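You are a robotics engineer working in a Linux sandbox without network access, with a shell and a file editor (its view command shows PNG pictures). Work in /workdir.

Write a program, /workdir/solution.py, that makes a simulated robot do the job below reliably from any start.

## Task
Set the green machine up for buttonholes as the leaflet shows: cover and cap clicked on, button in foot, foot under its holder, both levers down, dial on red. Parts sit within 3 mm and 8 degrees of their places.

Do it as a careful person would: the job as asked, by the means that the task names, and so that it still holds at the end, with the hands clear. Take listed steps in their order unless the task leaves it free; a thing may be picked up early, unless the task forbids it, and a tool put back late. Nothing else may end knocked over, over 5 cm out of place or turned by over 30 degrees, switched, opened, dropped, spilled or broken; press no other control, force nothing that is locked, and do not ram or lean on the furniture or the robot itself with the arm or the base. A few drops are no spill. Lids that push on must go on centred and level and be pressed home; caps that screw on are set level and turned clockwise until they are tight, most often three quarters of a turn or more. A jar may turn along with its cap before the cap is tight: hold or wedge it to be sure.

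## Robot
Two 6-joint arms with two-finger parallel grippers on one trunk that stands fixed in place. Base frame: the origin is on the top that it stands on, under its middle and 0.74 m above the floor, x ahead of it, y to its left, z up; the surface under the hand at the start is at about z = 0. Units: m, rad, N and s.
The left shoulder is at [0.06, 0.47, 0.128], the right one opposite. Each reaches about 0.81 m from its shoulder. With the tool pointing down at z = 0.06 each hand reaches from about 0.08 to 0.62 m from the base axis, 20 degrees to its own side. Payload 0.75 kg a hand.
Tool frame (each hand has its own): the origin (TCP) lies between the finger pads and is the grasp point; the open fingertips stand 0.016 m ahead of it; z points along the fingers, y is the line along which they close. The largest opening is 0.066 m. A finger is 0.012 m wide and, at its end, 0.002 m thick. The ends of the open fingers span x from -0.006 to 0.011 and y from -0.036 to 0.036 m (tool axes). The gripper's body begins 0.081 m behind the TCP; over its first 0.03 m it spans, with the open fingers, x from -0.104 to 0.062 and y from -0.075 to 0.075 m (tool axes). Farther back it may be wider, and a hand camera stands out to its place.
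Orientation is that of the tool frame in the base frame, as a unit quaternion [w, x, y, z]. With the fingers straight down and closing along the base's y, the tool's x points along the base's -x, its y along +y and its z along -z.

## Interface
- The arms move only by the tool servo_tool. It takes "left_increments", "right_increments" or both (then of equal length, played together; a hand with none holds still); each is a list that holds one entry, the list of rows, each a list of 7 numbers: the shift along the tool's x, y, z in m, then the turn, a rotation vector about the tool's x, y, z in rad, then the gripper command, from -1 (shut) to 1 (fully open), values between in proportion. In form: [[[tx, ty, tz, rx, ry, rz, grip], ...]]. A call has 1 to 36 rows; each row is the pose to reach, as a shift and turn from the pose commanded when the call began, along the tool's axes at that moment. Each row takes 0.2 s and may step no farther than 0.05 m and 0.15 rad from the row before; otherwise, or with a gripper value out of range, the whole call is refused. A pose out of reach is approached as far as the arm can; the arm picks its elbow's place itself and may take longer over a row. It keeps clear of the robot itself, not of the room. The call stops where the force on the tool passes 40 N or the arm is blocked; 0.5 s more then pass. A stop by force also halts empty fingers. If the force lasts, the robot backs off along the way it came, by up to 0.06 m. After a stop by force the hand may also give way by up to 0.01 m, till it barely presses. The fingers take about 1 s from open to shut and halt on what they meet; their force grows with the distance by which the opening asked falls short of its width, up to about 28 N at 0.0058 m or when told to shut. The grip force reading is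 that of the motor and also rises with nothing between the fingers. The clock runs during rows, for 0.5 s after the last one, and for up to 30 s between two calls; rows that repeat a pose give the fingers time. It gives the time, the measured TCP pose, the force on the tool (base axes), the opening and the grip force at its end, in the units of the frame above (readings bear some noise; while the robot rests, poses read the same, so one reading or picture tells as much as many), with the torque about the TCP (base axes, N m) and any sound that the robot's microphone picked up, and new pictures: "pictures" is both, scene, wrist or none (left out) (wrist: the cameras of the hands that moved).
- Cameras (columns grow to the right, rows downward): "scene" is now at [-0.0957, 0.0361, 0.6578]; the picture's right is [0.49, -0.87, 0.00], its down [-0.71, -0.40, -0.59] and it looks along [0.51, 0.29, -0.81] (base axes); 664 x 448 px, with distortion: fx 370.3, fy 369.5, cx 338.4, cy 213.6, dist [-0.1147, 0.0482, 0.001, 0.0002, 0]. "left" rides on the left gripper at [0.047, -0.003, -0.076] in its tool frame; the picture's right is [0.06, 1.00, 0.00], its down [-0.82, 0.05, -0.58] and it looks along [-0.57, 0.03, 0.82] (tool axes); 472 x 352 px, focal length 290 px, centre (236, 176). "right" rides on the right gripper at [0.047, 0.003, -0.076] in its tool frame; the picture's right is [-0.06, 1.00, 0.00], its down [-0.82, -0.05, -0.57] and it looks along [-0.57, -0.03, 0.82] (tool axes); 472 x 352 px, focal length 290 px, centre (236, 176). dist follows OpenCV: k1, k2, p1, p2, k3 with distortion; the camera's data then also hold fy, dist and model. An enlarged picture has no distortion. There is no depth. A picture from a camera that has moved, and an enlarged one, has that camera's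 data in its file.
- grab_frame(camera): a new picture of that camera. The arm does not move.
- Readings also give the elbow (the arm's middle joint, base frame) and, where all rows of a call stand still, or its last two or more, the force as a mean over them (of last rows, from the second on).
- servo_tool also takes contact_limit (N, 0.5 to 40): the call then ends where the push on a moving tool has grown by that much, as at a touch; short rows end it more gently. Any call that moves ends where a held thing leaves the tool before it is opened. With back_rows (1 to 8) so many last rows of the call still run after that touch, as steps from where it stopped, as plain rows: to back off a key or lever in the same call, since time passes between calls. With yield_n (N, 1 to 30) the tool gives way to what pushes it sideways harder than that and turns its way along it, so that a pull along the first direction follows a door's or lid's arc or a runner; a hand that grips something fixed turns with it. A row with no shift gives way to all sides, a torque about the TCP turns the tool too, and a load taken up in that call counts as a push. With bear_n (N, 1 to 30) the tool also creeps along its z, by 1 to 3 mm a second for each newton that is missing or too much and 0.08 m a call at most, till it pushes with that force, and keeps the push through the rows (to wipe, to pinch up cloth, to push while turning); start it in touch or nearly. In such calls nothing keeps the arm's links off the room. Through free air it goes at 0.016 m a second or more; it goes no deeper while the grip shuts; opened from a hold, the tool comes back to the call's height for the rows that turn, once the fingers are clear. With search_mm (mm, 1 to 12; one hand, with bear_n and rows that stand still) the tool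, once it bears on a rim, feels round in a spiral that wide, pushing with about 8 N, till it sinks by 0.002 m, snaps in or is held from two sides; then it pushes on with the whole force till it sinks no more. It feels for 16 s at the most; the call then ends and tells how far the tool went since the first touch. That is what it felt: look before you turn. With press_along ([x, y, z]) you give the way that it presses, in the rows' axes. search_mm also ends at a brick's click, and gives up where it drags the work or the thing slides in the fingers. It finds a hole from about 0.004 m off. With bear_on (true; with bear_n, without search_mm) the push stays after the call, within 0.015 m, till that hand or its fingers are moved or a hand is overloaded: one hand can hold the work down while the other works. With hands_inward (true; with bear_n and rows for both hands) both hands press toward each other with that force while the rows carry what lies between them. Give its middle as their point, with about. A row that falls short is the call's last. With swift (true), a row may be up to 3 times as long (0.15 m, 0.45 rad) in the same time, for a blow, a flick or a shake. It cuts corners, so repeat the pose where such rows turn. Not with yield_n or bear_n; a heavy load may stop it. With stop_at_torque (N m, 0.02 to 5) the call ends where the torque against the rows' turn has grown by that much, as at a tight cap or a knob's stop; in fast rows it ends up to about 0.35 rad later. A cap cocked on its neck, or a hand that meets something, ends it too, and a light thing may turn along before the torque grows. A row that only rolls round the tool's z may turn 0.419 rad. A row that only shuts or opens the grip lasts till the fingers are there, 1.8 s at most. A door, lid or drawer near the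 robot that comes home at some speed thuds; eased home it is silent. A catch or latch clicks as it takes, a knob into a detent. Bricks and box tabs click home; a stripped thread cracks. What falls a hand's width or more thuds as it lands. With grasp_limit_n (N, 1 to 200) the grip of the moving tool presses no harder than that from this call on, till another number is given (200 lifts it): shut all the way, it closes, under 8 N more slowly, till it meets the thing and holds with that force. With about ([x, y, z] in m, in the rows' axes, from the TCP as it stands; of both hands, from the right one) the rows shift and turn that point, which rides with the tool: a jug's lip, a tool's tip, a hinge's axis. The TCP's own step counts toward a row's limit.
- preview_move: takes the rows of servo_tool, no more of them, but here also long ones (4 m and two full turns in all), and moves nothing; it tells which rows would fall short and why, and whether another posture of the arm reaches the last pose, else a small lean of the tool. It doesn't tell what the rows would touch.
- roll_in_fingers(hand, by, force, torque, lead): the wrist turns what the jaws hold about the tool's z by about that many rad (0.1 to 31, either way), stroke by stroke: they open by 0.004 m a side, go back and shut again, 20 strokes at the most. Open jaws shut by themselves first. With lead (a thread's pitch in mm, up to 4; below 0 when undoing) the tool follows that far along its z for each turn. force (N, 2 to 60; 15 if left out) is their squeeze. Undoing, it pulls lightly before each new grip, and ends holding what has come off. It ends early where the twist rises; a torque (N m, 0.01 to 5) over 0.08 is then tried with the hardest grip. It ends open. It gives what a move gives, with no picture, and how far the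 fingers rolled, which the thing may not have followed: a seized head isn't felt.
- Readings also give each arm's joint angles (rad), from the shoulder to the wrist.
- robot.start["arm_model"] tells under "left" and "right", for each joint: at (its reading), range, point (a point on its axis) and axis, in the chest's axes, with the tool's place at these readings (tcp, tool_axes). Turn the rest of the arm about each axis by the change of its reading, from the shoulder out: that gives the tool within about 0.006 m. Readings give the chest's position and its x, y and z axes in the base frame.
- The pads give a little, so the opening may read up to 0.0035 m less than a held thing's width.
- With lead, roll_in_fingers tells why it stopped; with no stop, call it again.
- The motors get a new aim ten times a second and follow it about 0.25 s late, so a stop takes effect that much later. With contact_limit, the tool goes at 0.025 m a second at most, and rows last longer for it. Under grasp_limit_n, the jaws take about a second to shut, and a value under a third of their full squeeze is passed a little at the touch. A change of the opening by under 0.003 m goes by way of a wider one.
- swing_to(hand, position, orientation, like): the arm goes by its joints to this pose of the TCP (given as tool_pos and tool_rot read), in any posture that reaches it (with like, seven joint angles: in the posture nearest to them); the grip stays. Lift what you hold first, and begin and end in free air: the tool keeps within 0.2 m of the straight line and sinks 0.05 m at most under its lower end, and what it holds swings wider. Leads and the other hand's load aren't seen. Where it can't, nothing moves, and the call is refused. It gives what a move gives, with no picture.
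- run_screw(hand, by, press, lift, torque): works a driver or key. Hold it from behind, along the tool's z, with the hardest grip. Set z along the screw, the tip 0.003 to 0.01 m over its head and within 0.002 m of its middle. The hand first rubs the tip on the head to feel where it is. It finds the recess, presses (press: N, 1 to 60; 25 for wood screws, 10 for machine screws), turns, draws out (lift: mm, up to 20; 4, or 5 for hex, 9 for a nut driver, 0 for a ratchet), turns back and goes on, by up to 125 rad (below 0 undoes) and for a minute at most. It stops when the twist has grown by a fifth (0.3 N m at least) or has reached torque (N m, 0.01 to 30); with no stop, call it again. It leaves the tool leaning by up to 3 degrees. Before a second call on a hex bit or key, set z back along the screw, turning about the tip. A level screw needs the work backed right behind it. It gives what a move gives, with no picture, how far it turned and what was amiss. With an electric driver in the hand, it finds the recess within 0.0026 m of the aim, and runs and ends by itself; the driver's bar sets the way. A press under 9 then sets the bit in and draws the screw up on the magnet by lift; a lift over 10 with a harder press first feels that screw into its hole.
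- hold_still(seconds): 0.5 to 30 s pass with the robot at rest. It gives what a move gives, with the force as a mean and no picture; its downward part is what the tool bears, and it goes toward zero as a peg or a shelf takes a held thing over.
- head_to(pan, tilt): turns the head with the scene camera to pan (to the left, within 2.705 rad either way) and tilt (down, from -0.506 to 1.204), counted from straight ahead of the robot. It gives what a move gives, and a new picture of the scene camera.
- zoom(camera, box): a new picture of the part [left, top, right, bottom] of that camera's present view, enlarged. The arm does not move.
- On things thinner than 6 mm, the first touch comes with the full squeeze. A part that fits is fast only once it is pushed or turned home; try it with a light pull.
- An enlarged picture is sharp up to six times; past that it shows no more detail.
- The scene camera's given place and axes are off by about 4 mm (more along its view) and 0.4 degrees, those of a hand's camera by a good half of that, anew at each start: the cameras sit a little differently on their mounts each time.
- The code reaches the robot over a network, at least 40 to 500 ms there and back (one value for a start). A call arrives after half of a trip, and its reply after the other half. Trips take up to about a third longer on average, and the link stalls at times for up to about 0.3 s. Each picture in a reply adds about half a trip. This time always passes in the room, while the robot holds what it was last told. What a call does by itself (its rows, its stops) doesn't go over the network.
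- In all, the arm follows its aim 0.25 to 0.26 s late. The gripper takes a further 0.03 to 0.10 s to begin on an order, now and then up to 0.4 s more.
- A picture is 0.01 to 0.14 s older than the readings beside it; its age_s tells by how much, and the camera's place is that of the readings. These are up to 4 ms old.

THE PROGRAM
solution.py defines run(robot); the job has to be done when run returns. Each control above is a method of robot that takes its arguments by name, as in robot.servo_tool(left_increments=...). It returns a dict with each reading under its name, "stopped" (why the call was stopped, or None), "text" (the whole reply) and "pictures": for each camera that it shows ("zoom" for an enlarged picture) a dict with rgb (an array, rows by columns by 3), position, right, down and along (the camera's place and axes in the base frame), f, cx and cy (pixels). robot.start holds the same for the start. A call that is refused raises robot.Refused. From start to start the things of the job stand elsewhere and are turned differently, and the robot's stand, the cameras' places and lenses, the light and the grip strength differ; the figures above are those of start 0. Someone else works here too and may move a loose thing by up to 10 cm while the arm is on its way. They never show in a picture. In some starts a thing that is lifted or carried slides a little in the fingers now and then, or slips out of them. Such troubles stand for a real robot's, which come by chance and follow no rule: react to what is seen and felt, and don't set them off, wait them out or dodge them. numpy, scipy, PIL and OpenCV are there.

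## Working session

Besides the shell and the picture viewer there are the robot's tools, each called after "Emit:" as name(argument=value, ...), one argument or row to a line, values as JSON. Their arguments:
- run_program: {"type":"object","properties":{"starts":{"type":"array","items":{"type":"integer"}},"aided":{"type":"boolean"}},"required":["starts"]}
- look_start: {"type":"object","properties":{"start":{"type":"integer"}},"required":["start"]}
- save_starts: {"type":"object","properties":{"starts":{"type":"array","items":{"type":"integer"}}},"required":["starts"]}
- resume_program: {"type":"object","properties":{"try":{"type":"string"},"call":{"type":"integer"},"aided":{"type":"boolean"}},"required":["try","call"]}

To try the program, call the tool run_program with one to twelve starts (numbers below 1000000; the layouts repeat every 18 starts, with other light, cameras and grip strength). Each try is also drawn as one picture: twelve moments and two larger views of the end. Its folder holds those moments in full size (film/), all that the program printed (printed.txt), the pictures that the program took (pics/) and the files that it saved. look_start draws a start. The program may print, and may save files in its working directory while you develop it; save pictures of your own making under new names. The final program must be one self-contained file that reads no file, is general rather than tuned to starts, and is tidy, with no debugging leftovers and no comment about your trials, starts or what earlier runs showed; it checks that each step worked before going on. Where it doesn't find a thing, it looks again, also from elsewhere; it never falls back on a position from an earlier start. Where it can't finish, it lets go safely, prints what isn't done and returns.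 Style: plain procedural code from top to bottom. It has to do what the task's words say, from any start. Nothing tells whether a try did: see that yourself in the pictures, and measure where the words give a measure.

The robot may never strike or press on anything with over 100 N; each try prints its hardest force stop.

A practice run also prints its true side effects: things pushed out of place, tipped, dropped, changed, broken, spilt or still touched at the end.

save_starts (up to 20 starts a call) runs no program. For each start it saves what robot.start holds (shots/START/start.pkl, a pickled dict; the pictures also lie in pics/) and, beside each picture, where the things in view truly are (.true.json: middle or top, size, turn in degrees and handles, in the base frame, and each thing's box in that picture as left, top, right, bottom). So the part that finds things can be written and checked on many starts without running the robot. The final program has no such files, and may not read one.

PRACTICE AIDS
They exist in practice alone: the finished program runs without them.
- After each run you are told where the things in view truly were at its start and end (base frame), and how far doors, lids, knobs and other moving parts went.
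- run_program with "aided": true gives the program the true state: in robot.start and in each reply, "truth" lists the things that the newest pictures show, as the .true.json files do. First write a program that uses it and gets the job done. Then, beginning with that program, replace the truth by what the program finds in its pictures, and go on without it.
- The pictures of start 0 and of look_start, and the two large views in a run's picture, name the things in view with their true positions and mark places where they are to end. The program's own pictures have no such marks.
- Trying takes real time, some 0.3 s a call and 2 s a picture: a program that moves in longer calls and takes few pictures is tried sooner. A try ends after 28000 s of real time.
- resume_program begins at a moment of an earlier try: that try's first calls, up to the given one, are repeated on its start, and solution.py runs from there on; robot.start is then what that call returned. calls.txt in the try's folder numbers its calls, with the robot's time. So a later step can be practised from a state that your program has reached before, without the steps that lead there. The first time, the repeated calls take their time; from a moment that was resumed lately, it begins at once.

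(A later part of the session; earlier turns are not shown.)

```bash
cd /workdir; cat src/l_controls.py src/m_run.py; cat dev/base3.py; cat mk.sh
```

```text
# ---------------------------------------------------------------- the levers and the dial

settings = {}


def set_control(name, share):
    settings[name] = share
    things[name] = things['machine'] @ control_pose(name, share)


def read_control(hand, name):
    """Looks how far a control has gone, as a share of its way; None if it does not show."""
    view = hand_view(hand)
    sight(hand, view, 'machine')
    view['screens'] = [(shape, T) for shape, T in view['screens'] if shape is not SHAPES[name]]
    best = (0.0, None)
    for share in np.linspace(0, 1, 21):
        T = things['machine'] @ control_pose(name, share)
        way = things['machine'] @ control_pose(name, share + 0.025) @ inv(T)
        free = np.column_stack([np.r_[way[:3, 3], turn_of(way)], freedoms(T[:3, 3], 0.0007 if name == 'trip' else 0.0015, 0)])
        _, met, x, _ = refine([view], SHAPES[name], T, free, None, (4, 3, 2))
        best = max(best, (met, share + 0.025 * x[0]), key=lambda find: find[0])
    if best[0] < 0.5:
        return None
    set_control(name, best[1])
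    return best[1]


def best_hold(name, holds, gap, way):
    """Of these hands and tool poses on a control, that with most room all along the control's way."""
    def room(hand, hold):
        poses = [things['machine'] @ control_pose(name, share) @ hold for share in way]
        poses = [backed(poses[0], 0.04)] + poses + [backed(poses[-1], 0.04)]
        return min(leeway(hand, poses, gap, [name]), 0.001)

    hand, hold = max(holds, key=lambda choice: room(*choice))
    if room(hand, hold) < -0.004:
        raise Trouble('no room to work the ' + name)
    return hand, hold


def work(name, holds, gap, goal, over):
    """The fingers go to a control, lead it to a share of its way and somewhat over, as the joints give, and draw back.
    Gives the share at which the camera then sees it."""
    hand, hold = best_hold(name, holds, gap, np.linspace(settings[name], goal, 5))
    arms[hand]['grip'] = 2 * gap / WIDEST - 1
    go(hand, backed(things[name] @ hold, 0.04))
    read_control(hand, name)
    if name == 'trip':
        set_control(name, 0)
    settle(hand, backed(things[name] @ hold, 0.018), 0.001)
    glide(hand, things[name] @ hold, 0.025, learn=False)
    if name == 'dial':
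        set_gap(hand, 0)
    path = [solve(hand, things['machine'] @ control_pose(name, share) @ hold, 0) for share in np.linspace(settings[name], goal + over, 24)]
    follow(hand, [q for q in path if q is not None], learn=False)
    if name == 'dial':
        set_gap(hand, gap)
    before = settings[name]
    set_control(name, goal)
    glide(hand, things[name] @ hold, 0.025, learn=False)
    glide(hand, backed(things[name] @ hold, 0.04))
    seen = read_control(hand, name)
    if seen is None:
        set_control(name, before)
    return seen


def facing(roll, heading=0, pitch=0):
    """Tool axes that point at the machine's front, the camera on top and then rolled clockwise by roll (degrees)."""
    return (pose(turn=Z * heading * DEG) @ pose(turn=Y * pitch * DEG) @ pose(turn=X * roll * DEG))[:3, :3] @ tool_axes(np.pi, -np.pi / 2)


def lifter_holds(height, gap):
    """Hands and tool poses with a fingertip at this height on the lifter's end and the other one below it."""
    return [(hand, pose(np.array([2, -40, height]) * MM, facing(90 * side - 8, heading, 3)) @ pose(Y * side * gap / 2 - TIP))
            for side in (-1, 1) for hand, heading in (('right', 0), ('right', -5), ('right', 4), ('left', -12))]


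def lower_lifter():
    """The lifter stalls part of the way down if the holder misses the foot's pin; it is then raised and the foot laid anew."""
    for over in (0.18, 0.22, 0.22, 0.26):
        since = len(sounds)
        seen = work('lifter', lifter_holds(10.2, 0.024), 0.024, 1, over)
        if (seen or 0) > 0.96 or 'click' in sounds[since:] and (seen is None or seen > 0.8):
            set_control('lifter', 1)
            return
        if 0.55 < (seen or 0) < 0.85:
            for under in (0.15, 0.25, 0.3):
                if settings['lifter'] > 0.08:
                    work('lifter', lifter_holds(-4.5, 0), 0, 0, -under)
            if settings['lifter'] <= 0.15:
                shift_foot()
    raise Trouble('the lifter did not reach its end')


def lower_trip():
    holds = [('left', tip_pose((78, 36, 139.5), heading, lean)) for lean in (-45, -38, -55) for heading in (100, 110, 90, 125)]
    holds += [('left', tip_pose((78, 36, 139.5), heading, lean)) for lean in (30, 20) for heading in (-80, -65, -90)]
    if not any((work('trip', holds, 0, 1, over) or 0) > 0.9 for over in (0.25, 0.37, 0.49)):
        raise Trouble('the trip lever did not reach its end')


def turn_dial():
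    holds = [('right', pose((0.01, 0, 0), facing(roll)) @ pose(-TIP * Z)) for roll in (0, 180)]
    if not any((work('dial', holds, 0.024, 1, over) or 0) > 0.96 for over in (0.02, 0.05, 0.08)):
        raise Trouble('the dial did not reach its end')


# ---------------------------------------------------------------- the job

STEPS = ['basket', 'bobbin', 'cover', 'cam', 'spindle', 'felt', 'reel', 'cap', 'foot', 'lifter', 'button', 'trip', 'dial']
CONTROLS = {'lifter': lower_lifter, 'trip': lower_trip, 'dial': turn_dial}


def empty_hands():
    for hand, arm in arms.items():
        if arm['load']:
            feel(hand, hand_view(hand), arm['width'] < arm['pick']['width'])
            put_down(hand, [])


def do_step(name):
    """After a trouble the hands are emptied and the step is begun again; after a second one they also take their bearings anew."""
    for attempt in range(5):
        try:
            empty_hands()
            if attempt == 2:
                for hand in ('right', 'left'):
                    get_bearings(hand)
            if name in CONTROLS:
                return CONTROLS[name]()
            survey()
            return install(name)
        except Trouble as trouble:
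            print('%s: %s' % (name, trouble))
    raise Trouble('the step with the %s kept failing' % name)


def withdraw():
    """Leaves nothing in the fingers and both hands clear."""
    for hand, arm in arms.items():
        try:
            if arm['load']:
                put_down(hand, [])
        except (Trouble, robot.Refused) as trouble:
            print(trouble)
        try:
            if not arm['load']:
                park(hand)
        except (Trouble, robot.Refused) as trouble:
            print(trouble)


def run(given):
    start_up(given)
    try:
        find_parts(find_fixtures(), PARTS)
        for hand in ('right', 'left'):
            get_bearings(hand)
        things['stands'] = pose(np.r_[(arms['left']['off'] + arms['right']['off'])[6:] / 2, 0])
        for name in STEPS:
            do_step(name)
            done.append(name)
    except (Trouble, robot.Refused) as trouble:
        print('Stopped: %s. Not done: %s.' % (trouble, ', '.join(name for name in STEPS if name not in done)))
    withdraw()


import pickle, time, traceback, builtins
np.set_printoptions(suppress=True, precision=1, linewidth=200)
LOG = []
TRUTH = {}
NAMES={'basket':'black bobbin basket','bobbin':'plastic bobbin','cover':'smoked well cover','cam':'yellow buttonhole cam','spindle':'long spool spindle','felt':'red felt washer','reel':'silk reel','cap':'reel cap','foot':'grey sliding foot','button':'coat button','rest':'small parts rest'}
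NPIC = [0]; SAID = set(); CALLS = [0]
DETAIL = open('detail.txt', 'w')
def dbg(*a): builtins.print(*a, file=DETAIL, flush=True)
def print(*a): builtins.print(*a); dbg('PRINT', *a)
_tr = take_readings
def take_readings(reply):
    LAST[0] = reply
    odd = [l for l in (reply.get('text') or '').split('\n') if l and not l.startswith(('t:', 'left_', 'right_', 'chest', 'head', 'left joints', 'right joints')) and 'truth' not in l and 'camera' not in l and 'picture' not in l and l.strip() != 'taken' and l not in SAID]
    SAID.update(l for l in odd if 'so far' in l)
    if odd: dbg('    !', reply.get('t'), ' | '.join(odd)[:330])
    truth = reply.get('truth') or []
    truth = truth if isinstance(truth, dict) else {t['name']: t for t in truth}
    for n, full in NAMES.items():
        if full in truth and full in TRUTH and n != CUR[0] and np.linalg.norm(np.subtract(truth[full]['centre'], TRUTH[full]['centre'])) > 0.003 and n not in done:
            print(f"MOVED {n} during {CUR[0]} t={reply.get('t')} from {np.array(TRUTH[full]['centre'])*1000} {TRUTH[full]['yaw']} to {np.array(truth[full]['centre'])*1000} {truth[full]['yaw']} tilt {truth[full].get('tilt')}")
    TRUTH.update(truth)
    return _tr(reply)
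LAST = [None]; CUR = [None]
_command = command
def command(hand, aims):
    e = dict(kind='cmd', hand=hand, q0=arms[hand]['q'], aims=np.array(aims)); LOG.append(e)
    try: return _command(hand, aims)
    finally: e.update(q=arms[hand]['q'], stopped=LAST[0].get('stopped'), gap=arms[hand]['gap'], text=LAST[0].get('text'))
_hand_view = hand_view
def hand_view(hand, picture=None):
    reply = take_readings(robot.grab_frame(camera=hand))
    picture = reply['pictures'][hand]
    ok, jpg = cv2.imencode('.png', picture['rgb'])
    LOG.append(dict(kind='pic', n=NPIC[0], hand=hand, png=jpg, pic={k: v for k, v in picture.items() if k != 'rgb'}, arm={k: v for k, v in arms[hand].items()}, things=dict(things), truth=dict(TRUTH), t=reply.get('t'), machine=SHAPES['machine']['edges'], done=list(done)))
    NPIC[0] += 1
    return _hand_view(hand, picture)
def after(hand):
    e = next(e for e in LOG[::-1] if e['kind'] == 'pic'); e['arm2'] = dict(arms[hand]); e['things2'] = dict(things)
def tr(name):
    t = TRUTH.get(NAMES.get(name))
    if not t: return ''
    c = np.array(t['centre'][:2]) - OFFS[0]
    return f"truth {c*1000} z{t['foot_top_z'][0]*1000:.0f} yaw{(t['yaw']+270)%360-180:.0f} tilt{t['tilt']}"
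OFFS = [np.zeros(2)]
_ff = find_fixtures
def find_fixtures():
    v = _ff(); m = things['machine'][:2, 3]
    OFFS[0] = np.array([0.3038, 0.0321]) + np.round((m - (0.3038, 0.0321)) / 0.05) * 0.05 - m
    dbg('machine', show(things['machine']), 'offs', OFFS[0] * 1000); return v
_fp = find_parts
def find_parts(view, names, *a):
    _fp(view, names, *a); names and dbg('  find', [(n, (things[n][:3, 3] * 1000).round().tolist() if n in things else None) for n in names])
_sight = sight
def sight(hand, view, name, *a, **k):
    T0 = tool_pose(hand); P0 = things[name]
    m = _sight(hand, view, name, *a, **k); after(hand)
    dbg(f'  #{NPIC[0]-1} sight {name} {m:.2f} tool {(apply(tool_pose(hand)-T0,TIP))*1000} {np.degrees(gap_between(T0,tool_pose(hand))[1]):.1f}', '' if name == 'machine' else f'at {things[name][:3,3]*1000} {np.degrees(yaw_of(things[name])):.0f} {tr(name)}')
    return m
_feel = feel
def feel(hand, view, *a):
    h0 = arms[hand]['hold']; m = _feel(hand, view, *a); after(hand); h = arms[hand]['hold']; P = part_pose(hand)
    dbg(f"  #{NPIC[0]-1} feel {float(m):.2f} gap {arms[hand]['gap']*1000:.1f} d {(h-h0)[:3,3]*1000} {np.degrees(turn_of(h@inv(h0)))} at {P[:3,3]*1000} yaw{np.degrees(yaw_of(P)):.0f} tilt{np.degrees(np.arccos(min(1,P[2,2]))):.1f} {tr(arms[hand]['load'])}")
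    return m
def report(what, hand):
    name = arms[hand]['load']
    if name:
        P = part_pose(hand); d = (P - seat_of(name))[:3, 3]
        dbg(f"  {what} {d*1000 if np.linalg.norm(d) < 0.1 else P[:3,3]*1000} tilt {np.degrees(np.arccos(min(1,P[2,2]))):.1f}")
_dip = dip
def dip(hand, depth, *a):
    if depth > 0: report('over', hand)
    r = _dip(hand, depth, *a)
    if depth > 0: report('down', hand)
    return r
_stir = stir
def stir(hand, *a): _stir(hand, *a); report('stirred', hand)
_let_go = let_go
def let_go(hand, *a): report('release', hand); _let_go(hand, *a)
_take = take
def take(name, then):
    was = CUR[0]; CUR[0] = name; r = _take(name, then); dbg('  took', name, r, f'lean {lean_of(tool_pose(r[0]))/DEG:.0f}'); return r
_fit = fit; METS = []
def fit(*a, **k):
    r = _fit(*a, **k); METS.append(round(r[1], 2)); return r
_cs = locate
def locate(hand, name):
    seat = things[name]; METS.clear(); r = _cs(hand, name)
    dbg(f'  #{NPIC[0]-1} seat {name} mets {METS} {None if r is None else show(inv(seat) @ r)} seat {seat[:3,3]*1000} {tr(name)}')
    return r
_gone = gone
def gone(view, name):
    METS.clear(); r = _gone(view, name)
    if r: dbg('  gone', name, METS, tr(name))
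    return r
_rc = read_control
def read_control(hand, name):
    r = _rc(hand, name); after(hand)
    full = {'lifter': 'cream lifter lever', 'trip': 'red trip lever', 'dial': 'green pattern dial'}[name]
    dbg(f"  #{NPIC[0]-1} control {name} {r if r is None else round(r, 3)} truth {TRUTH.get(full, {}).get('now')}"); return r
_ds = do_step
def do_step(name):
    CUR[0] = name; dbg('==', name, 'call', CALLS[0])
    LOG.append(dict(kind='step', name=name, call=CALLS[0], arms={h: dict(a) for h, a in arms.items()}, things=dict(things), done=list(done), machine=SHAPES['machine']['edges'], offs=OFFS[0], settings=dict(settings)))
    _ds(name)
class Counting:
    def __init__(s, r): s.r = r
    def __getattr__(s, k):
        v = getattr(s.r, k)
        if k in ('start', 'Refused'): return v
        def call(**kw): CALLS[0] += 1; return v(**kw)
        return call
def resume(given, run_dir, step):
    global robot
    robot = Counting(given)
    e = next(e for e in pickle.load(open(f'/workdir/runs/{run_dir}/log.pkl', 'rb')) if e['kind'] == 'step' and e['name'] == step)
    arms.update(e['arms']); things.update(e['things']); done[:] = e['done']; SHAPES['machine'] = {**SHAPES['machine'], 'edges': e['machine']}; OFFS[0] = e['offs']; CALLS[0] = e['call']
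    take_readings(given.start)
    settings.update(e.get('settings', dict.fromkeys(CONTROLS, 0)))
def show(T): return f"{(T[:3,3]*1000).round(1)} {np.degrees(turn_of(T)).round(1)}"
_run = run
def run(given):
    try: _run(Counting(given))
    except Exception: print(traceback.format_exc())
    finally: pickle.dump(LOG, open('log.pkl', 'wb'))

def rest_of(given, run_dir, step, last=None):
    try:
        resume(given, run_dir, step)
        for name in STEPS[STEPS.index(step):STEPS.index(last or STEPS[-1]) + 1]:
            do_step(name); done.append(name)
        withdraw()
    except Exception: print(traceback.format_exc())
    finally: pickle.dump(LOG, open('log.pkl', 'wb'))
cat src/[a-y]_*.py dev/base3.py ${1:-dev/t.py} > solution.py
```

```bash
cd /workdir; cat runs/030_start27/printed.txt | head -30; awk '/== basket/,/== cam/' runs/030_start27/detail.txt | cut -c1-260; grep -n "MOVED\|heard" runs/030_start27/detail.txt | cut -c1-200
```

```text
== basket call 19
  #4 sight basket 0.80 tool [ 2.2  1.5 -0.1] 0.5 at [226.3 372.2   0. ] -177 truth [225.7 374. ] z0 yaw-177 tilt0
  #5 sight basket 0.83 tool [-0.2 -0.2 -0.1] 0.0 at [226.4 372.8   0. ] -177 truth [225.7 374. ] z0 yaw-177 tilt0
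  #6 sight basket 0.89 tool [-0.   0.1 -0.1] 0.0 at [226.4 372.7   0. ] -177 truth [225.7 374. ] z0 yaw-177 tilt0
  #7 feel 0.93 gap 33.7 d [-0.  -0.1  0.1] [ 0.  -0.1  0. ] at [226.3 372.5  30.9] yaw-177 tilt0.6 truth [225.7 374. ] z31 yaw-177 tilt1
  took basket ('left', True) lean -35
  #8 feel 0.88 gap 33.7 d [-0.  -0.  -0.1] [ 0.  -0.2  0. ] at [288.9  32.8  95.6] yaw0 tilt0.5 truth [288.7  29. ] z96 yaw0 tilt1
  #8 sight machine 0.85 tool [-0.5 -0.5  1.2] 0.2 
  #9 feel 0.87 gap 33.7 d [-0.   0.   0.1] [-0.  0. -0.] at [301.   32.4  62.9] yaw-0 tilt0.2 truth [301.7  29. ] z63 yaw0 tilt0
  #9 sight machine 0.86 tool [ 0.   0.1 -0.5] 0.1 
  over [ 0.5 -0.5  5.7] tilt 0.1
  down [ 0.   0.2 -0. ] tilt 0.7
  release [ 0.   0.2 -0. ] tilt 0.7
  #10 sight machine 0.82 tool [ 0.2  0.2 -0.3] 0.1 
  #10 seat basket mets [0.82, 0.81] [-0.   0.2 -0.8] [0.  0.5 0.5] seat [301.5  32.1  55.5] truth [301.7  29. ] z55 yaw0 tilt0
== bobbin call 60
  #11 sight bobbin 0.94 tool [-0.7  1.  -0.5] 0.3 at [151.7 173.9   0. ] -99 truth [151.7 172. ] z0 yaw-99 tilt0
  #12 sight bobbin 0.94 tool [ 0.  -0.1  0.4] 0.1 at [151.5 173.5   0. ] -39 truth [151.7 172. ] z0 yaw-99 tilt0
  #13 feel 0.84 gap 19.0 d [ 0.4 -0.1  0.4] [-3.2 -0.2  4.6] at [150.7 172.7  27.7] yaw-44 tilt1.5 truth [151.7 171. ] z28 yaw-104 tilt1
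  took bobbin ('left', True) lean -35
  #14 feel 0.90 gap 19.0 d [ 0.  -0.  -0.1] [-0.   0.1  0. ] at [284.8  33.8  98.5] yaw117 tilt0.6 truth [284.7  32. ] z99 yaw56 tilt1
  #14 sight machine 0.81 tool [-0.3 -1.2  0.4] 0.3 
  #15 feel 0.89 gap 19.0 d [-0.1  0.   0.1] [ 0.  -0.1 -0. ] at [301.7  32.1  72. ] yaw116 tilt0.2 truth [301.7  32. ] z72 yaw56 tilt1
  #15 sight machine 0.83 tool [ 0.   0.6 -0.2] 0.1 
  over [ 0.4  0.5 12.2] tilt 0.3
  down [-0.2 -0.6  4.1] tilt 0.8
  release [ 0.  -1.   4.1] tilt 0.2
  #16 sight machine 0.80 tool [ 0.2 -0.2  0.1] 0.1 
  #16 seat bobbin mets [0.8, 0.91] [ 1.2 -0.3  0.5] [-0.2  0.3 -2. ] seat [301.5  32.1  57. ] truth [301.7  33. ] z57 yaw52 tilt0
== cover call 104
  #17 sight cover 0.87 tool [-0.   1.8 -0.5] 0.3 at [ 66.1 304.6   0. ] 3 truth [ 65.7 303. ] z0 yaw3 tilt0
  #18 sight cover 0.82 tool [ 0.2 -0.1  0.1] 0.1 at [ 65.8 304.8   0. ] 3 truth [ 65.7 303. ] z0 yaw3 tilt0
  #19 feel 0.93 gap 4.9 d [-0.4 -0.1  0.4] [ 0.1 -0.1 -0. ] at [ 65.6 305.6  28.4] yaw3 tilt1.7 truth [ 65.7 304. ] z28 yaw3 tilt1
  took cover ('left', False) lean -12
  #20 feel 0.92 gap 4.9 d [-0. -0. -0.] [-0.   0.   0.1] at [160.9 209.5  34.1] yaw-0 tilt0.7 truth [160.7 207. ] z35 yaw0 tilt1
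  over [160.8 210.5   7.3] tilt 0.2
  down [160.6 211.8  -0.3] tilt 1.7
  release [160.6 211.8  -0.3] tilt 1.7
  #21 sight cover 0.86 tool [0.2 0.1 0.3] 0.1 at [161.  211.7   0. ] 0 truth [160.7 209. ] z0 yaw0 tilt0
  #22 sight cover 0.83 tool [ 0.2  1.  -0.5] 0.2 at [160.9 210.9   0. ] 0 truth [160.7 209. ] z0 yaw0 tilt0
  #23 sight cover 0.85 tool [0.2 0.  0. ] 0.1 at [160.7 211.    0. ] 0 truth [160.7 209. ] z0 yaw0 tilt0
  #24 feel 0.90 gap 27.0 d [-0.1  0.1 -0.1] [-0.1  0.2  0. ] at [158.8 211.5  28.6] yaw0 tilt1.0 truth [158.7 210. ] z28 yaw0 tilt1
  took cover ('left', True) lean -35
  #25 feel 0.82 gap 27.0 d [-0.   0.1  0.2] [-0.   0.2  0. ] at [274.6  32.3  91.8] yaw-0 tilt0.3 truth [275.7  30. ] z93 yaw0 tilt1
  #25 sight machine 0.78 tool [ 1.  -1.8  0.2] 0.3 
  #26 feel 0.78 gap 27.0 d [-0.1  0.  -0. ] [-0.   0.1  0. ] at [301.5  30.2  77.4] yaw-0 tilt0.1 truth [301.7  30. ] z79 yaw0 tilt0
  #26 sight machine 0.82 tool [-0.2 -0.   0.2] 0.1 
  over [-0.2 -0.2  5. ] tilt 0.6
  down [ 0.4 -0.2 -0.1] tilt 0.9
  release [ 0.4 -0.2 -0.1] tilt 0.9
  #27 sight machine 0.78 tool [-0.1  0.2 -0. ] 0.1 
  #27 seat cover mets [0.78, 0.84] [ 0.1 -0.1  0.3] [ 0.1  0.8 -0.1] seat [301.5  32.1  69.8] truth [301.7  32. ] z71 yaw0 tilt0
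    ! 314.4 heard: snap
== cam call 170
59:    ! 314.4 heard: snap
146:    ! 775.4 heard: snap
163:    ! 870.4 heard: pop
176:    ! 917.2 heard: click
212:    ! 1050.9 heard: click, click, click
```

```bash
cd /workdir; awk '/== lifter/,/== button/' runs/030_start27/detail.txt | cut -c1-260; ls runs/030_start27 runs/030_start27/film
```

```text
== lifter call 496
  #77 sight machine 0.89 tool [-3.4 -0.2 -1.3] 0.4 
  #77 control lifter -0.003 truth 0.0
    ! 917.2 heard: click
  #78 sight machine 0.71 tool [-0.6  0.4 -0.8] 0.3 
  #78 control lifter 0.984 truth 53.6
== button call 509
runs/030_start27:
calls.txt
detail.txt
film
film.png
log.pkl
pics
printed.txt
solution.py

runs/030_start27/film:
00_0s.png
01_67s.png
02_105s.png
03_166s.png
04_233s.png
05_325s.png
06_417s.png
07_564s.png
08_687s.png
09_831s.png
10_939s.png
11_1064s.png
```

```bash
cd /workdir; awk '/== foot/,/== lifter/' runs/030_start27/detail.txt | cut -c1-260; grep -c . runs/030_start27/calls.txt; grep -n "heard" runs/02[89]*/detail.txt runs/030*/detail.txt | grep pop
```

```text
== foot call 432
  #65 sight foot 0.89 tool [-1.   2.2 -2.4] 0.5 at [231. 128.   0.] 179 truth [230.7 124. ] z0 yaw179 tilt0
  #66 sight foot 0.86 tool [ 0.1  0.  -0.1] 0.2 at [231.1 128.    0. ] 179 truth [230.7 124. ] z0 yaw179 tilt0
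  #67 feel 0.81 gap 19.9 d [-0.6 -0.3  0.2] [-0.4 -0.1  0.8] at [230.2 131.1  26.3] yaw179 tilt0.4 truth [229.7 127. ] z26 yaw179 tilt1
  took foot ('left', False) lean -25
  #68 feel 0.85 gap 19.9 d [-0.2  0.1  0.1] [ 0.1 -0.2 -0.2] at [221.6 206.1  31.4] yaw0 tilt0.9 truth [221.7 206. ] z32 yaw0 tilt1
  over [220.4 209.3   5.9] tilt 0.4
  down [218.9 211.3  -0.1] tilt 0.8
  release [218.9 211.3  -0.1] tilt 0.8
  #69 sight foot 0.90 tool [-0.7 -0.7  0.9] 0.4 at [218.5 211.3   0. ] 0 truth [218.7 211. ] z0 yaw0 tilt0
  #70 sight foot 0.78 tool [0.2 0.1 0.8] 0.3 at [219.5 210.5   0. ] 0 truth [218.7 211. ] z0 yaw0 tilt0
  #71 sight foot 0.76 tool [ 0.1 -0.1  0.5] 0.1 at [219.5 210.3   0. ] 1 truth [218.7 211. ] z0 yaw0 tilt0
  #72 feel 0.80 gap 20.1 d [-0.2  0.1 -0.7] [ 0.1  0.1 -0.1] at [217.3 210.   28.1] yaw0 tilt0.8 truth [217.7 211. ] z27 yaw0 tilt1
  took foot ('left', True) lean -42
  #73 feel 0.76 gap 20.1 d [-0.1 -0.   0. ] [ 0. -0. -0.] at [371.3  98.5  77.8] yaw0 tilt0.2 truth [371.7  98. ] z77 yaw0 tilt1
  #73 sight machine 0.92 tool [-0.9 -1.5  0.1] 0.2 
    ! 870.4 heard: pop
  #74 feel 0.64 gap 20.1 d [-0.3 -0.   0.7] [ 0.  -0.1 -0. ] at [373.   34.1  72.7] yaw0 tilt0.6 truth [374.7  34. ] z74 yaw-1 tilt0
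  #74 sight machine 0.54 tool [ 0.9 -0.7  0.1] 0.2 
  over [ 0.2 -0.6  2. ] tilt 0.1
  down [-0.3 -1.2  2.1] tilt 0.2
  #75 feel 0.69 gap 20.1 d [-0.  -0.2  0. ] [ 0.2  0.  -0.1] at [373.4  31.2  73.9] yaw0 tilt0.2 truth [374.7  32. ] z75 yaw0 tilt1
  #75 sight machine 0.57 tool [ 0.2  0.2 -0.1] 0.1 
  release [ 0.2 -0.7  1.4] tilt 0.2
  #76 sight machine 0.56 tool [-0.3 -0.4 -0.2] 0.2 
  #76 seat foot mets [0.56, 0.77] [ 0.9 -0.7 -0. ] [-0.   0.2  0.7] seat [373.4  32.1  72.4] truth [374.7  33. ] z71 yaw1 tilt1
== lifter call 496
575
runs/028_start10/detail.txt:276:    ! 1239.6 heard: pop, click
runs/028_start11/detail.txt:213:    ! 1353.9 heard: pop
runs/028_start17/detail.txt:217:    ! 1242.0 heard: pop
runs/028_start2/detail.txt:209:    ! 1061.4 heard: pop, click
runs/028_start3/detail.txt:248:    ! 1328.3 heard: pop
runs/030_start27/detail.txt:163:    ! 870.4 heard: pop
```

```bash
cd /workdir; cat dev/vw.py | head -50; cat dev/an13.py; cat dev/ed.py
```

```text
# python vw.py RUN cols scale n1 n2 ... : hand pictures with the models as estimated afterwards
from dv import *
def entries(run):
    out={}
    for e in pickle.load(open(f'/workdir/runs/{run}/log.pkl','rb')):
        if e['kind']=='pic': out[e['n']]=e
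    return out
def restore(e,after=True):
    h=e['hand']; arms.clear(); arms[h]=dict(e.get('arm2',e['arm']) if after else e['arm']); things.clear(); things.update(e.get('things2',e['things']) if after else e['things'])
    return h,hand_view(h,{**e['pic'],'rgb':cv2.imdecode(e['png'],1)})
def drawn(e,k=1,plain=False):
    h,v=restore(e); a=arms[h]
    items=[(SHAPES[n],T) for n,T in things.items() if n not in ('stands','others','leaflet',a['load'])]
    if a['load']: items=[(SHAPES[a['load']],part_pose(h))]+items
    im=overlay(v,[] if plain else items,k); cv2.putText(im,f"#{e['n']}",(3,16),0,.6,(255,255,0),2); return im
if __name__=='__main__':
    cols,k=int(sys.argv[1]),float(sys.argv[2]); ims=[]
    for a in sys.argv[3:]:
        if '_' in a: E=entries(a)
        else: ims.append(drawn(E[int(a.rstrip('p'))],k,a.endswith('p')))
    sheet(ims,cols)
# RUN a b : per command, aim and q relative to the first (mrad), tip motion (mm)
from dv import *
np.set_printoptions(suppress=True,precision=1,linewidth=220)
L=pickle.load(open(f'/workdir/runs/{sys.argv[1]}/log.pkl','rb')); a,b=int(sys.argv[2]),int(sys.argv[3]); n=-1; q0=None
for e in L:
    if e['kind']=='pic':
        n=e['n']
        if a<=n<=b: print('pic',n)
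    elif a<=n<=b and e['kind']=='cmd':
        if q0 is None: q0=e['q0']; P=apply(links(e['hand'],q0)[-1],TIP)
        f=lambda v:' '.join(f'{x*1000:6.1f}' for x in v)
        print(f"{len(e['aims']):2d} aim",f(e['aims'][-1]-q0),'| q',f(e['q']-q0),'| tip',f(apply(links(e['hand'],e['q'])[-1],TIP)-P),f"gap {e['gap']*1000:.0f}")
def sub(f, old, new, count=1):
    p='/workdir/src/'+f if '/' not in f else f; s=open(p).read()
    assert s.count(old)>=1, (f, old[:60])
    assert count!=1 or s.count(old)==1, (f, 'many', old[:60])
    open(p,'w').write(s.replace(old,new))
def func(f, name, new):
    import re
    p='/workdir/src/'+f if '/' not in f else f; s=open(p).read()
    m=re.search(r'^def %s\(.*?(?=^\S|\Z)'%name, s[s.index('def %s('%name):].replace('def %s('%name,'def %s('%name,1), re.S|re.M)
    a=s.index('\ndef %s('%name)+1; m=re.search(r'\n+(?=\S)|\n*\Z', s[a:]); b=a+m.start()
    open(p,'w').write(s[:a]+new.strip('\n')+s[b:])
```

```bash
cd /workdir; for r in 028_start10 028_start11 028_start17 028_start2 028_start3; do echo $r; grep -B3 -A2 "heard: pop" runs/$r/detail.txt | cut -c1-200; done; cd dev; python an13.py 030_start27 73 75
```

```text
028_start10
== lifter call 619
  #124 sight machine 0.81 tool [-0.1 -0.6  1.7] 0.3 
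  #124 control lifter -0.012 truth 0.0
    ! 1239.6 heard: pop, click
    ! 1242.5 heard: snap
  #125 sight machine 0.68 tool [-0.7  0.1 -1.1] 0.2 
028_start11
  #98 control lifter 0.74 truth 39.5
  #99 sight machine 0.83 tool [ 0.1  0.2 -0.1] 0.1 
  #99 control lifter 0.744 truth 39.5
    ! 1353.9 heard: pop
    ! 1358.0 heard: snap
  #100 sight machine 0.73 tool [ 0.1  0.1 -0.2] 0.0 
028_start17
  #97 control lifter 0.71 truth 39.7
  #98 sight machine 0.79 tool [0.2 0.1 0.3] 0.1 
  #98 control lifter 0.708 truth 39.7
    ! 1242.0 heard: pop
    ! 1246.1 heard: snap
  #99 sight machine 0.73 tool [ 0.1  0.  -0.2] 0.1 
028_start2
== lifter call 561
  #94 sight machine 0.85 tool [1.  0.2 0.1] 0.2 
  #94 control lifter -0.019 truth 0.0
    ! 1061.4 heard: pop, click
    ! 1064.3 heard: snap
  #95 sight machine 0.67 tool [-0.1  0.3 -0.5] 0.2 
028_start3
  #105 control lifter 0.707 truth 39.4
  #106 sight machine 0.73 tool [0.3 0.1 0.3] 0.1 
  #106 control lifter 0.71 truth 39.4
    ! 1328.3 heard: pop
    ! 1333.9 heard: snap
  #107 sight machine 0.73 tool [-0.2  0.  -0.6] 0.1 
pic 73
 3 aim   11.8    7.7    4.0    5.3  -20.8   21.1 | q    7.4    2.8    3.2    6.6  -10.3   16.6 | tip    3.0    0.5   -1.7 gap 20
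16 aim  -31.2  189.1 -297.5  -57.8   86.0   81.5 | q  -29.7  182.9 -284.0  -53.5   87.1   79.0 | tip    3.4  -62.9   -3.5 gap 20
pic 74
 3 aim  -35.8  190.2 -303.1  -47.0   93.1   74.5 | q  -34.5  188.1 -291.4  -44.8   93.6   68.1 | tip    3.1  -64.8   -2.6 gap 20
 2 aim  -35.8  192.5 -303.1  -47.0   93.1   74.5 | q  -35.8  188.1 -291.5  -43.9   92.9   66.1 | tip    2.6  -65.4   -2.5 gap 20
 2 aim  -35.8  195.1 -303.1  -47.0   93.1   74.5 | q  -35.6  190.4 -292.4  -42.9   93.5   64.3 | tip    2.9  -65.4   -3.2 gap 20
pic 75
 2 aim  -35.8  183.8 -299.3  -45.0   93.1   67.1 | q  -35.7  190.4 -292.2  -42.5   93.9   61.3 | tip    2.9  -65.2   -3.2 gap 20
 1 aim  -35.8  183.8 -299.3  -45.0   93.1   67.1 | q  -35.8  190.2 -292.0  -41.8   93.3   58.7 | tip    2.9  -65.4   -3.1 gap 26
 7 aim  -35.8  138.2 -299.3  -45.0   93.1   67.1 | q  -36.1  165.0 -293.1  -41.4   97.0   62.6 | tip    3.3  -66.0    9.9 gap 26
 8 aim  -93.6   78.3 -320.0  -73.8  180.3   86.4 | q  -91.3   99.9 -305.3  -66.1  175.5   82.4 | tip  -22.0  -66.4   43.5 gap 26
```

```bash
cd /workdir/dev; python vw.py 3 1.3 030_start27 73p 74p 75p 76p 73 74
```

```text
(no output)
```

View /workdir/pics/m.png

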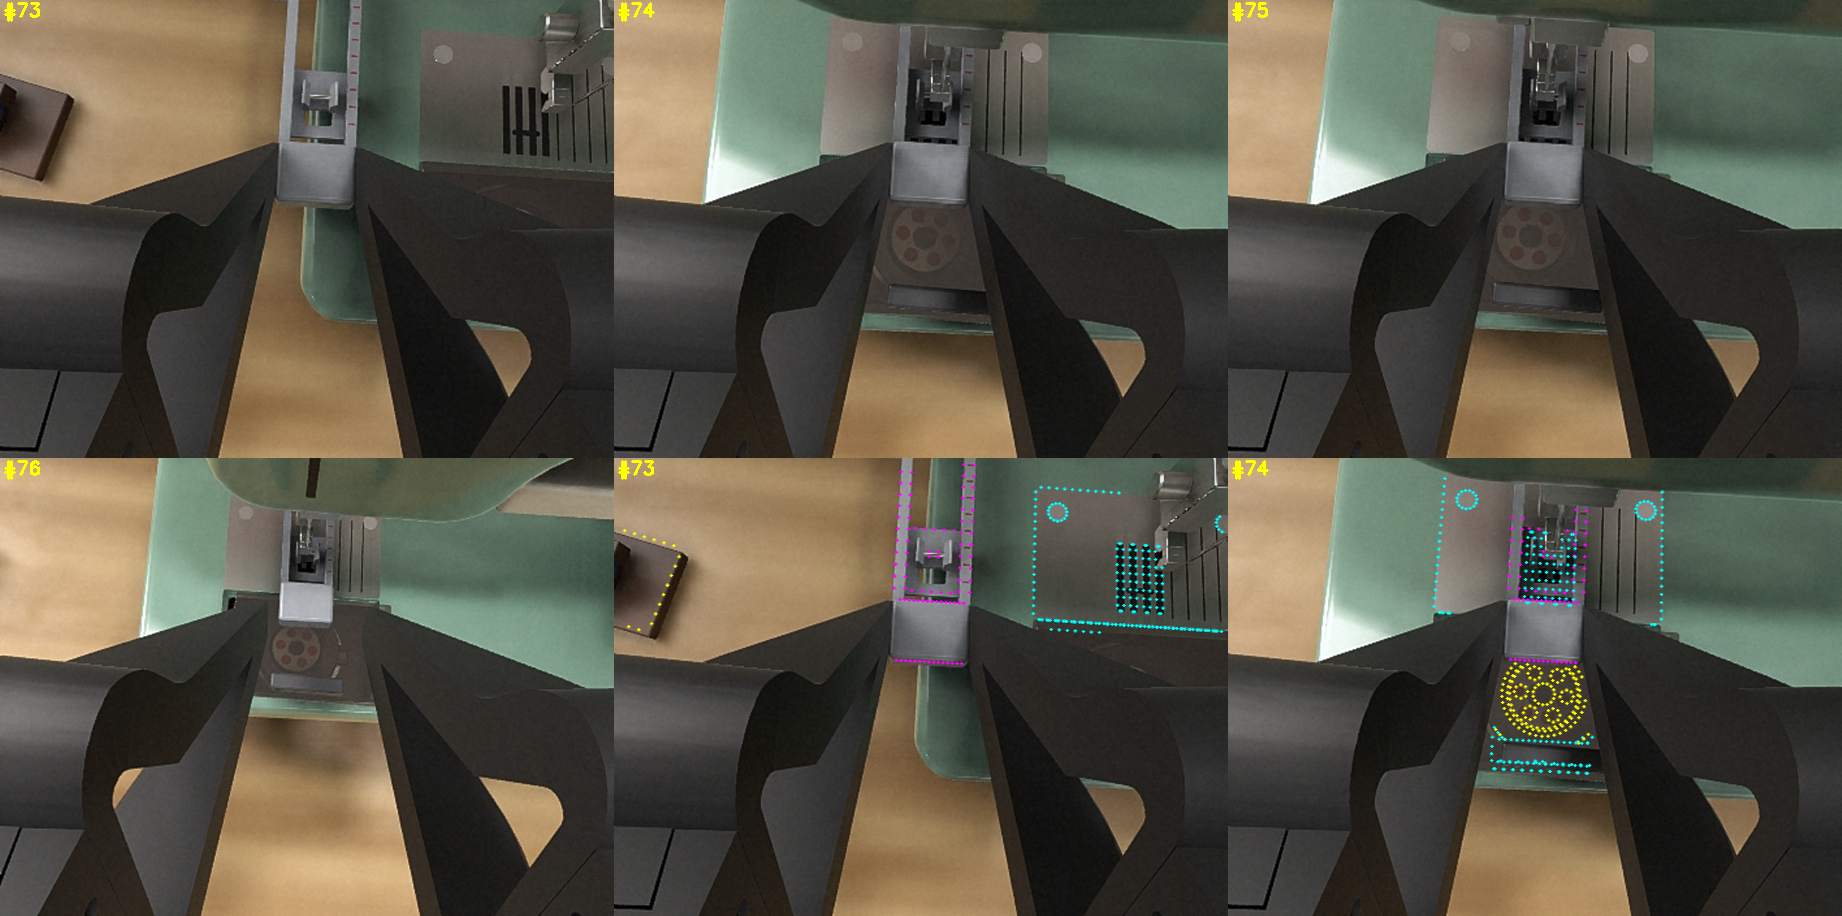

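```bash
cd /workdir; awk '/== basket/,/== cam/' runs/030_start20/detail.txt | cut -c1-230 | head -120
```

```text
== basket call 19
  #4 sight basket 0.81 tool [-0.9 -1.7  0. ] 0.6 at [115.9 208.5   0. ] 161 truth [116.1 209.4] z0 yaw161 tilt0
  #5 sight basket 0.83 tool [-0.   0.  -0.5] 0.0 at [116.  208.3   0. ] 161 truth [116.1 209.4] z0 yaw161 tilt0
  #6 feel 0.93 gap 33.6 d [ 0.3  0.  -0.3] [0.1 0.1 0. ] at [116.9 208.4  29.9] yaw160 tilt1.0 truth [117.1 209.4] z28 yaw158 tilt3
  took basket ('left', True) lean -35
  #7 feel 0.87 gap 33.6 d [-0.   0.  -0.1] [-0.  -0.1 -0. ] at [284.8  34.7  95.5] yaw0 tilt0.5 truth [285.1  32.4] z94 yaw-2 tilt3
  #7 sight machine 0.88 tool [ 0.   1.  -0.5] 0.2 
  #8 feel 0.84 gap 33.6 d [-0.2  0.   0.4] [ 0. -0.  0.] at [300.9  33.1  63.1] yaw-0 tilt0.3 truth [301.1  30.4] z63 yaw-2 tilt3
  #8 sight machine 0.82 tool [ 0.   0.1 -0.3] 0.0 
  over [ 0.6  0.1 11.9] tilt 0.3
  down [-0.3  1.   1.3] tilt 1.3
  release [-0.3  1.   1.3] tilt 1.3
  #9 sight machine 0.83 tool [ 0.3 -0.1  0.1] 0.1 
  #9 seat basket mets [0.83, 0.82] [ 0.   0.1 -0.6] [ 0.2  0.7 -1.7] seat [299.9  32.5  55.5] truth [300.1  29.4] z55 yaw-3 tilt0
== bobbin call 60
  #10 sight bobbin 0.89 tool [-1.6 -1.1 -0.5] 0.3 at [236.7 442.1   0. ] -41 truth [236.1 442.4] z0 yaw78 tilt0
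  #11 sight bobbin 0.93 tool [ 0.  -0.  -0.1] 0.0 at [236.6 442.2   0. ] -161 truth [236.1 442.4] z0 yaw78 tilt0
  #12 feel 0.78 gap 19.0 d [-0.2  0.1  0.1] [ 0.1 -0.1 -0.1] at [235.  442.7  28.9] yaw-161 tilt1.1 truth [234.1 443.4] z29 yaw79 tilt1
  took bobbin ('left', True) lean -35
  #13 feel 0.90 gap 19.0 d [ 0.2 -0.1 -0.2] [ 0.1  0.2 -0.2] at [284.   34.7  96.8] yaw60 tilt1.2 truth [285.1  34.4] z97 yaw-60 tilt1
  #13 sight machine 0.84 tool [0.4 0.3 1. ] 0.2 
  #14 feel 0.90 gap 19.0 d [-0. -0.  0.] [ 0. -0. -0.] at [301.4  31.7  73.2] yaw60 tilt0.1 truth [302.1  31.4] z73 yaw-60 tilt0
  #14 sight machine 0.82 tool [ 0.1 -0.2 -0.2] 0.1 
  over [-0.1 -0.  13.2] tilt 0.4
  down [-0.7  0.8  6. ] tilt 1.2
  release [0.1 0.1 4.9] tilt 0.1
  #15 sight machine 0.83 tool [-0.1  0.1  0.1] 0.1 
  #15 seat bobbin mets [0.83, 0.93] [-0.2  0.5  0.4] [-0.2 -0.1  0.4] seat [299.9  32.5  57. ] truth [300.1  31.4] z57 yaw-59 tilt0
== cover call 96
  #16 sight cover 0.87 tool [-0.5 -0.4 -0.4] 0.1 at [227.9 233.    0. ] -68 truth [228.1 231.4] z0 yaw-68 tilt0
  #17 sight cover 0.90 tool [-0.1  0.   0.3] 0.1 at [228.1 232.2   0. ] -68 truth [228.1 231.4] z0 yaw-68 tilt0
  #18 feel 0.91 gap 26.9 d [ 0.5 -0.   0.2] [ 0.   0.6 -0. ] at [226.4 233.2  29. ] yaw-68 tilt0.2 truth [227.1 231.4] z29 yaw-68 tilt1
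  took cover ('left', False) lean -12
  #19 feel 0.96 gap 26.9 d [ 0.1 -0.  -0.1] [ 0.   0.3 -0.1] at [221.4 210.6  30.1] yaw-0 tilt0.2 truth [222.1 209.4] z30 yaw0 tilt1
  over [218.9 210.8   5.9] tilt 0.1
  down [217.  212.1  -0.1] tilt 1.0
  release [217.  212.1  -0.1] tilt 1.0
  #20 sight cover 0.80 tool [ 0.5 -0.   0.4] 0.2 at [217.5 211.7   0. ] -0 truth [218.1 210.4] z0 yaw0 tilt0
  #21 sight cover 0.78 tool [-0.4 -0.1  0.1] 0.2 at [219.  211.7   0. ] -0 truth [218.1 210.4] z0 yaw0 tilt0
  #22 sight cover 0.84 tool [0.2 0.1 0.1] 0.1 at [218.7 211.7   0. ] -0 truth [218.1 210.4] z0 yaw0 tilt0
  #23 feel 0.91 gap 26.9 d [-0.5  0.2  0. ] [-0.3  0.   0.2] at [217.3 211.4  32.2] yaw-0 tilt0.3 truth [217.1 210.4] z33 yaw0 tilt0
  took cover ('left', True) lean -35
  #24 feel 0.88 gap 26.9 d [0.  0.  0.2] [0.  0.2 0. ] at [273.9  31.1  88.4] yaw-0 tilt0.4 truth [275.1  31.4] z88 yaw0 tilt1
  #24 sight machine 0.76 tool [ 0.8  0.2 -1. ] 0.2 
  #25 feel 0.75 gap 26.9 d [ 0.  -0.   0.1] [ 0.  -0.8 -0.1] at [300.5  33.7  74.5] yaw0 tilt0.9 truth [300.1  33.4] z76 yaw1 tilt1
  #25 sight machine 0.82 tool [0.1 0.2 0. ] 0.2 
  over [-1.3 -0.2  4.4] tilt 0.9
  down [-2.  -0.2  0.5] tilt 1.0
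  release [-2.  -0.2  0.5] tilt 1.0
  #26 sight machine 0.71 tool [ 0.1 -0.2 -0.1] 0.2 
  #26 seat cover mets [0.71, 0.69] [-1.4 -0.1  0.3] [ 0.4  0.1 -0.2] seat [299.9  32.5  69.8] truth [298.1  31.4] z71 yaw1 tilt1
PRINT cover: the cover did not click
  #27 sight cover 0.71 tool [-0.1  0.1 -0.4] 0.1 at [299.5  32.3  69.8] -0 truth [300.1  16.4] z70 yaw0 tilt3
  #28 sight cover 0.77 tool [-0.1  0.  -0.2] 0.0 at [299.7  32.5  69.8] -0 truth [300.1  16.4] z70 yaw0 tilt3
  #29 sight cover 0.72 tool [0.4 0.1 0.1] 0.0 at [296.3  32.6  69.8] 0 truth [308.1  18.4] z72 yaw2 tilt0
  #30 sight cover 0.80 tool [ 0.  -0.   0.2] 0.1 at [296.9  32.3  69.8] 1 truth [308.1  18.4] z72 yaw2 tilt0
  #31 sight cover 0.71 tool [-0.1  0.  -0.2] 0.1 at [296.1  32.8  69.8] 0 truth [308.1  18.4] z72 yaw2 tilt0
  #32 sight cover 0.81 tool [ 0.  -0.   0.3] 0.1 at [296.9  32.6  69.8] 0 truth [308.1  18.4] z72 yaw2 tilt0
  #33 sight cover 0.72 tool [-0.   0.1 -0.2] 0.1 at [295.8  32.7  69.8] 0 truth [308.1  18.4] z72 yaw2 tilt0
  #34 sight cover 0.80 tool [0.  0.  0.1] 0.1 at [296.6  32.3  69.8] 1 truth [308.1  18.4] z72 yaw2 tilt0
  #35 sight cover 0.71 tool [-0.  -0.1 -0. ] 0.1 at [295.9  32.8  69.8] 0 truth [308.1  18.4] z72 yaw2 tilt0
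  #36 sight cover 0.79 tool [-0.1 -0.1  0.3] 0.0 at [296.8  32.5  69.8] 1 truth [308.1  18.4] z72 yaw2 tilt0
  #37 sight cover 0.71 tool [-0.   0.1 -0.2] 0.1 at [295.7  32.6  69.8] 0 truth [308.1  18.4] z72 yaw2 tilt0
  #38 sight cover 0.78 tool [ 0.  -0.   0.2] 0.1 at [296.3  32.5  69.8] 0 truth [308.1  18.4] z72 yaw2 tilt0
PRINT cover: the cover could not be taken
  #39 sight machine 0.95 tool [-0.3 -0.7 -0.9] 0.9 
  #40 sight machine 0.67 tool [-0.1  1.4  1.4] 0.9 
  #41 sight machine 0.74 tool [-0.4  0.1  1.9] 0.3 
  #42 sight machine 0.83 tool [ 0.6  0.1 -0.6] 0.4 
  #43 sight cover 0.71 tool [-2.3  0.1 -2.2] 0.3 at [298.8  32.3  69.8] -0 truth [308.1  18.4] z72 yaw2 tilt0
  #44 sight cover 0.78 tool [ 0.3 -0.  -0.2] 0.0 at [297.9  32.6  69.8] -0 truth [308.1  18.4] z72 yaw2 tilt0
  #45 sight cover 0.70 tool [ 0.  -0.  -0.1] 0.1 at [297.5  32.7  69.8] -0 truth [310.1  19.4] z72 yaw2 tilt0
  #46 sight cover 0.82 tool [-0.1  0.   0. ] 0.0 at [297.7  32.5  69.8] -0 truth [310.1  19.4] z72 yaw2 tilt0
  #47 sight cover 0.67 tool [ 0.1 -0.   0. ] 0.1 at [297.3  32.4  69.8] -0 truth [310.1  19.4] z72 yaw2 tilt0
  #48 sight cover 0.87 tool [-0.1 -0.   0. ] 0.0 at [297.6  32.5  69.8] -0 truth [310.1  19.4] z72 yaw2 tilt0
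  #49 sight cover 0.70 tool [ 0.1 -0.   0.2] 0.1 at [297.1  32.5  69.8] -0 truth [310.1  19.4] z72 yaw2 tilt0
  #50 sight cover 0.84 tool [-0.2  0.  -0.1] 0.0 at [297.6  32.3  69.8] 0 truth [310.1  19.4] z72 yaw2 tilt0
  #51 sight cover 0.67 tool [ 0.1 -0.   0. ] 0.0 at [297.2  32.5  69.8] -0 truth [310.1  19.4] z72 yaw2 tilt0
  #52 sight cover 0.85 tool [-0.  -0.   0.2] 0.0 at [297.4  32.4  69.8] 0 truth [310.1  19.4] z72 yaw2 tilt0
  #53 sight cover 0.69 tool [-0.  0.  0.] 0.0 at [297.1  32.3  69.8] -0 truth [310.1  19.4] z72 yaw2 tilt0
  #54 sight cover 0.86 tool [-0.1 -0.1 -0. ] 0.0 at [297.5  32.4  69.8] 0 truth [310.1  19.4] z72 yaw2 tilt0
PRINT cover: the cover could not be taken
  #55 sight cover 0.63 tool [0.7 0.1 0. ] 0.0 at [294.2  32.5  69.8] 0 truth [310.1  19.4] z72 yaw2 tilt0
  #56 sight cover 0.85 tool [-0.7 -0.1  0. ] 0.1 at [297.4  32.3  69.8] 0 truth [310.1  19.4] z72 yaw2 tilt0
  #57 sight cover 0.67 tool [ 0.2 -0.   0.2] 0.1 at [296.8  32.2  69.8] 0 truth [310.1  19.4] z72 yaw2 tilt0
  #58 sight cover 0.87 tool [-0.2  0.  -0.2] 0.1 at [297.3  32.4  69.8] 0 truth [310.1  19.4] z72 yaw2 tilt0
  #59 sight cover 0.68 tool [0.1 0.  0. ] 0.0 at [296.9  32.4  69.8] 0 truth [310.1  19.4] z72 yaw2 tilt0
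  #60 sight cover 0.85 tool [-0.1 -0.  -0. ] 0.0 at [297.2  32.5  69.8] 0 truth [310.1  19.4] z72 yaw2 tilt0
  #61 sight cover 0.68 tool [ 0.1 -0.   0.2] 0.0 at [296.8  32.4  69.8] 0 truth [310.1  19.4] z72 yaw2 tilt0
  #62 sight cover 0.84 tool [-0.3  0.1 -0.6] 0.1 at [297.2  32.4  69.8] 0 truth [310.1  19.4] z72 yaw2 tilt0
  #63 sight cover 0.67 tool [ 0.3 -0.   0.4] 0.0 at [296.5  32.4  69.8] 0 truth [310.1  19.4] z72 yaw2 tilt0
  #64 sight cover 0.87 tool [-0.2  0.  -0. ] 0.0 at [297.2  32.2  69.8] 0 truth [310.1  19.4] z72 yaw2 tilt0
  #65 sight cover 0.68 tool [ 0.2 -0.1  0.3] 0.1 at [296.4  32.4  69.8] 0 truth [310.1  19.4] z72 yaw2 tilt0
  #66 sight cover 0.85 tool [-0.2  0.  -0.1] 0.0 at [297.2  32.3  69.8] 0 truth [310.1  19.4] z72 yaw2 tilt0
PRINT cover: the cover could not be taken
  #67 sight cover 0.69 tool [ 0.2 -0.   0.2] 0.0 at [296.7  32.2  69.8] 0 truth [312.1  17.4] z72 yaw4 tilt0
  #68 sight cover 0.80 tool [-0.2  0.  -0.2] 0.0 at [297.5  32.1  69.8] 0 truth [312.1  17.4] z72 yaw4 tilt0
  #69 sight cover 0.69 tool [ 0.1 -0.   0. ] 0.0 at [296.8  32.3  69.8] 0 truth [312.1  17.4] z72 yaw4 tilt0
  #70 sight cover 0.80 tool [-0.1  0.  -0.1] 0.1 at [297.5  32.2  69.8] 0 truth [312.1  17.4] z72 yaw4 tilt0
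  #71 sight cover 0.69 tool [ 0.2 -0.   0.1] 0.0 at [296.8  32.4  69.8] 0 truth [312.1  17.4] z72 yaw4 tilt0
  #72 sight cover 0.80 tool [-0.2  0.  -0.3] 0.0 at [297.5  32.3  69.8] 0 truth [312.1  17.4] z72 yaw4 tilt0
  #73 sight cover 0.70 tool [ 0.2 -0.   0.1] 0.0 at [296.8  32.4  69.8] 0 truth [312.1  17.4] z72 yaw4 tilt0
  #74 sight cover 0.83 tool [-0.  -0.   0.3] 0.0 at [297.4  32.2  69.8] 0 truth [312.1  17.4] z72 yaw4 tilt0
  #75 sight cover 0.68 tool [ 0.   0.  -0.1] 0.0 at [297.   32.3  69.8] 0 truth [312.1  17.4] z72 yaw4 tilt0
  #76 sight cover 0.81 tool [-0.1 -0.1 -0. ] 0.0 at [297.5  32.3  69.8] 0 truth [312.1  17.4] z72 yaw4 tilt0
  #77 sight cover 0.71 tool [ 0.1  0.  -0. ] 0.0 at [296.9  32.2  69.8] 0 truth [312.1  17.4] z72 yaw4 tilt0
  #78 sight cover 0.82 tool [-0.1  0.  -0.1] 0.0 at [297.3  32.2  69.8] 0 truth [312.1  17.4] z72 yaw4 tilt0
PRINT cover: the cover could not be taken
PRINT Stopped: the step with the cover kept failing. Not done: cover, cam, spindle, felt, reel, cap, foot, lifter, button, trip, dial.
```

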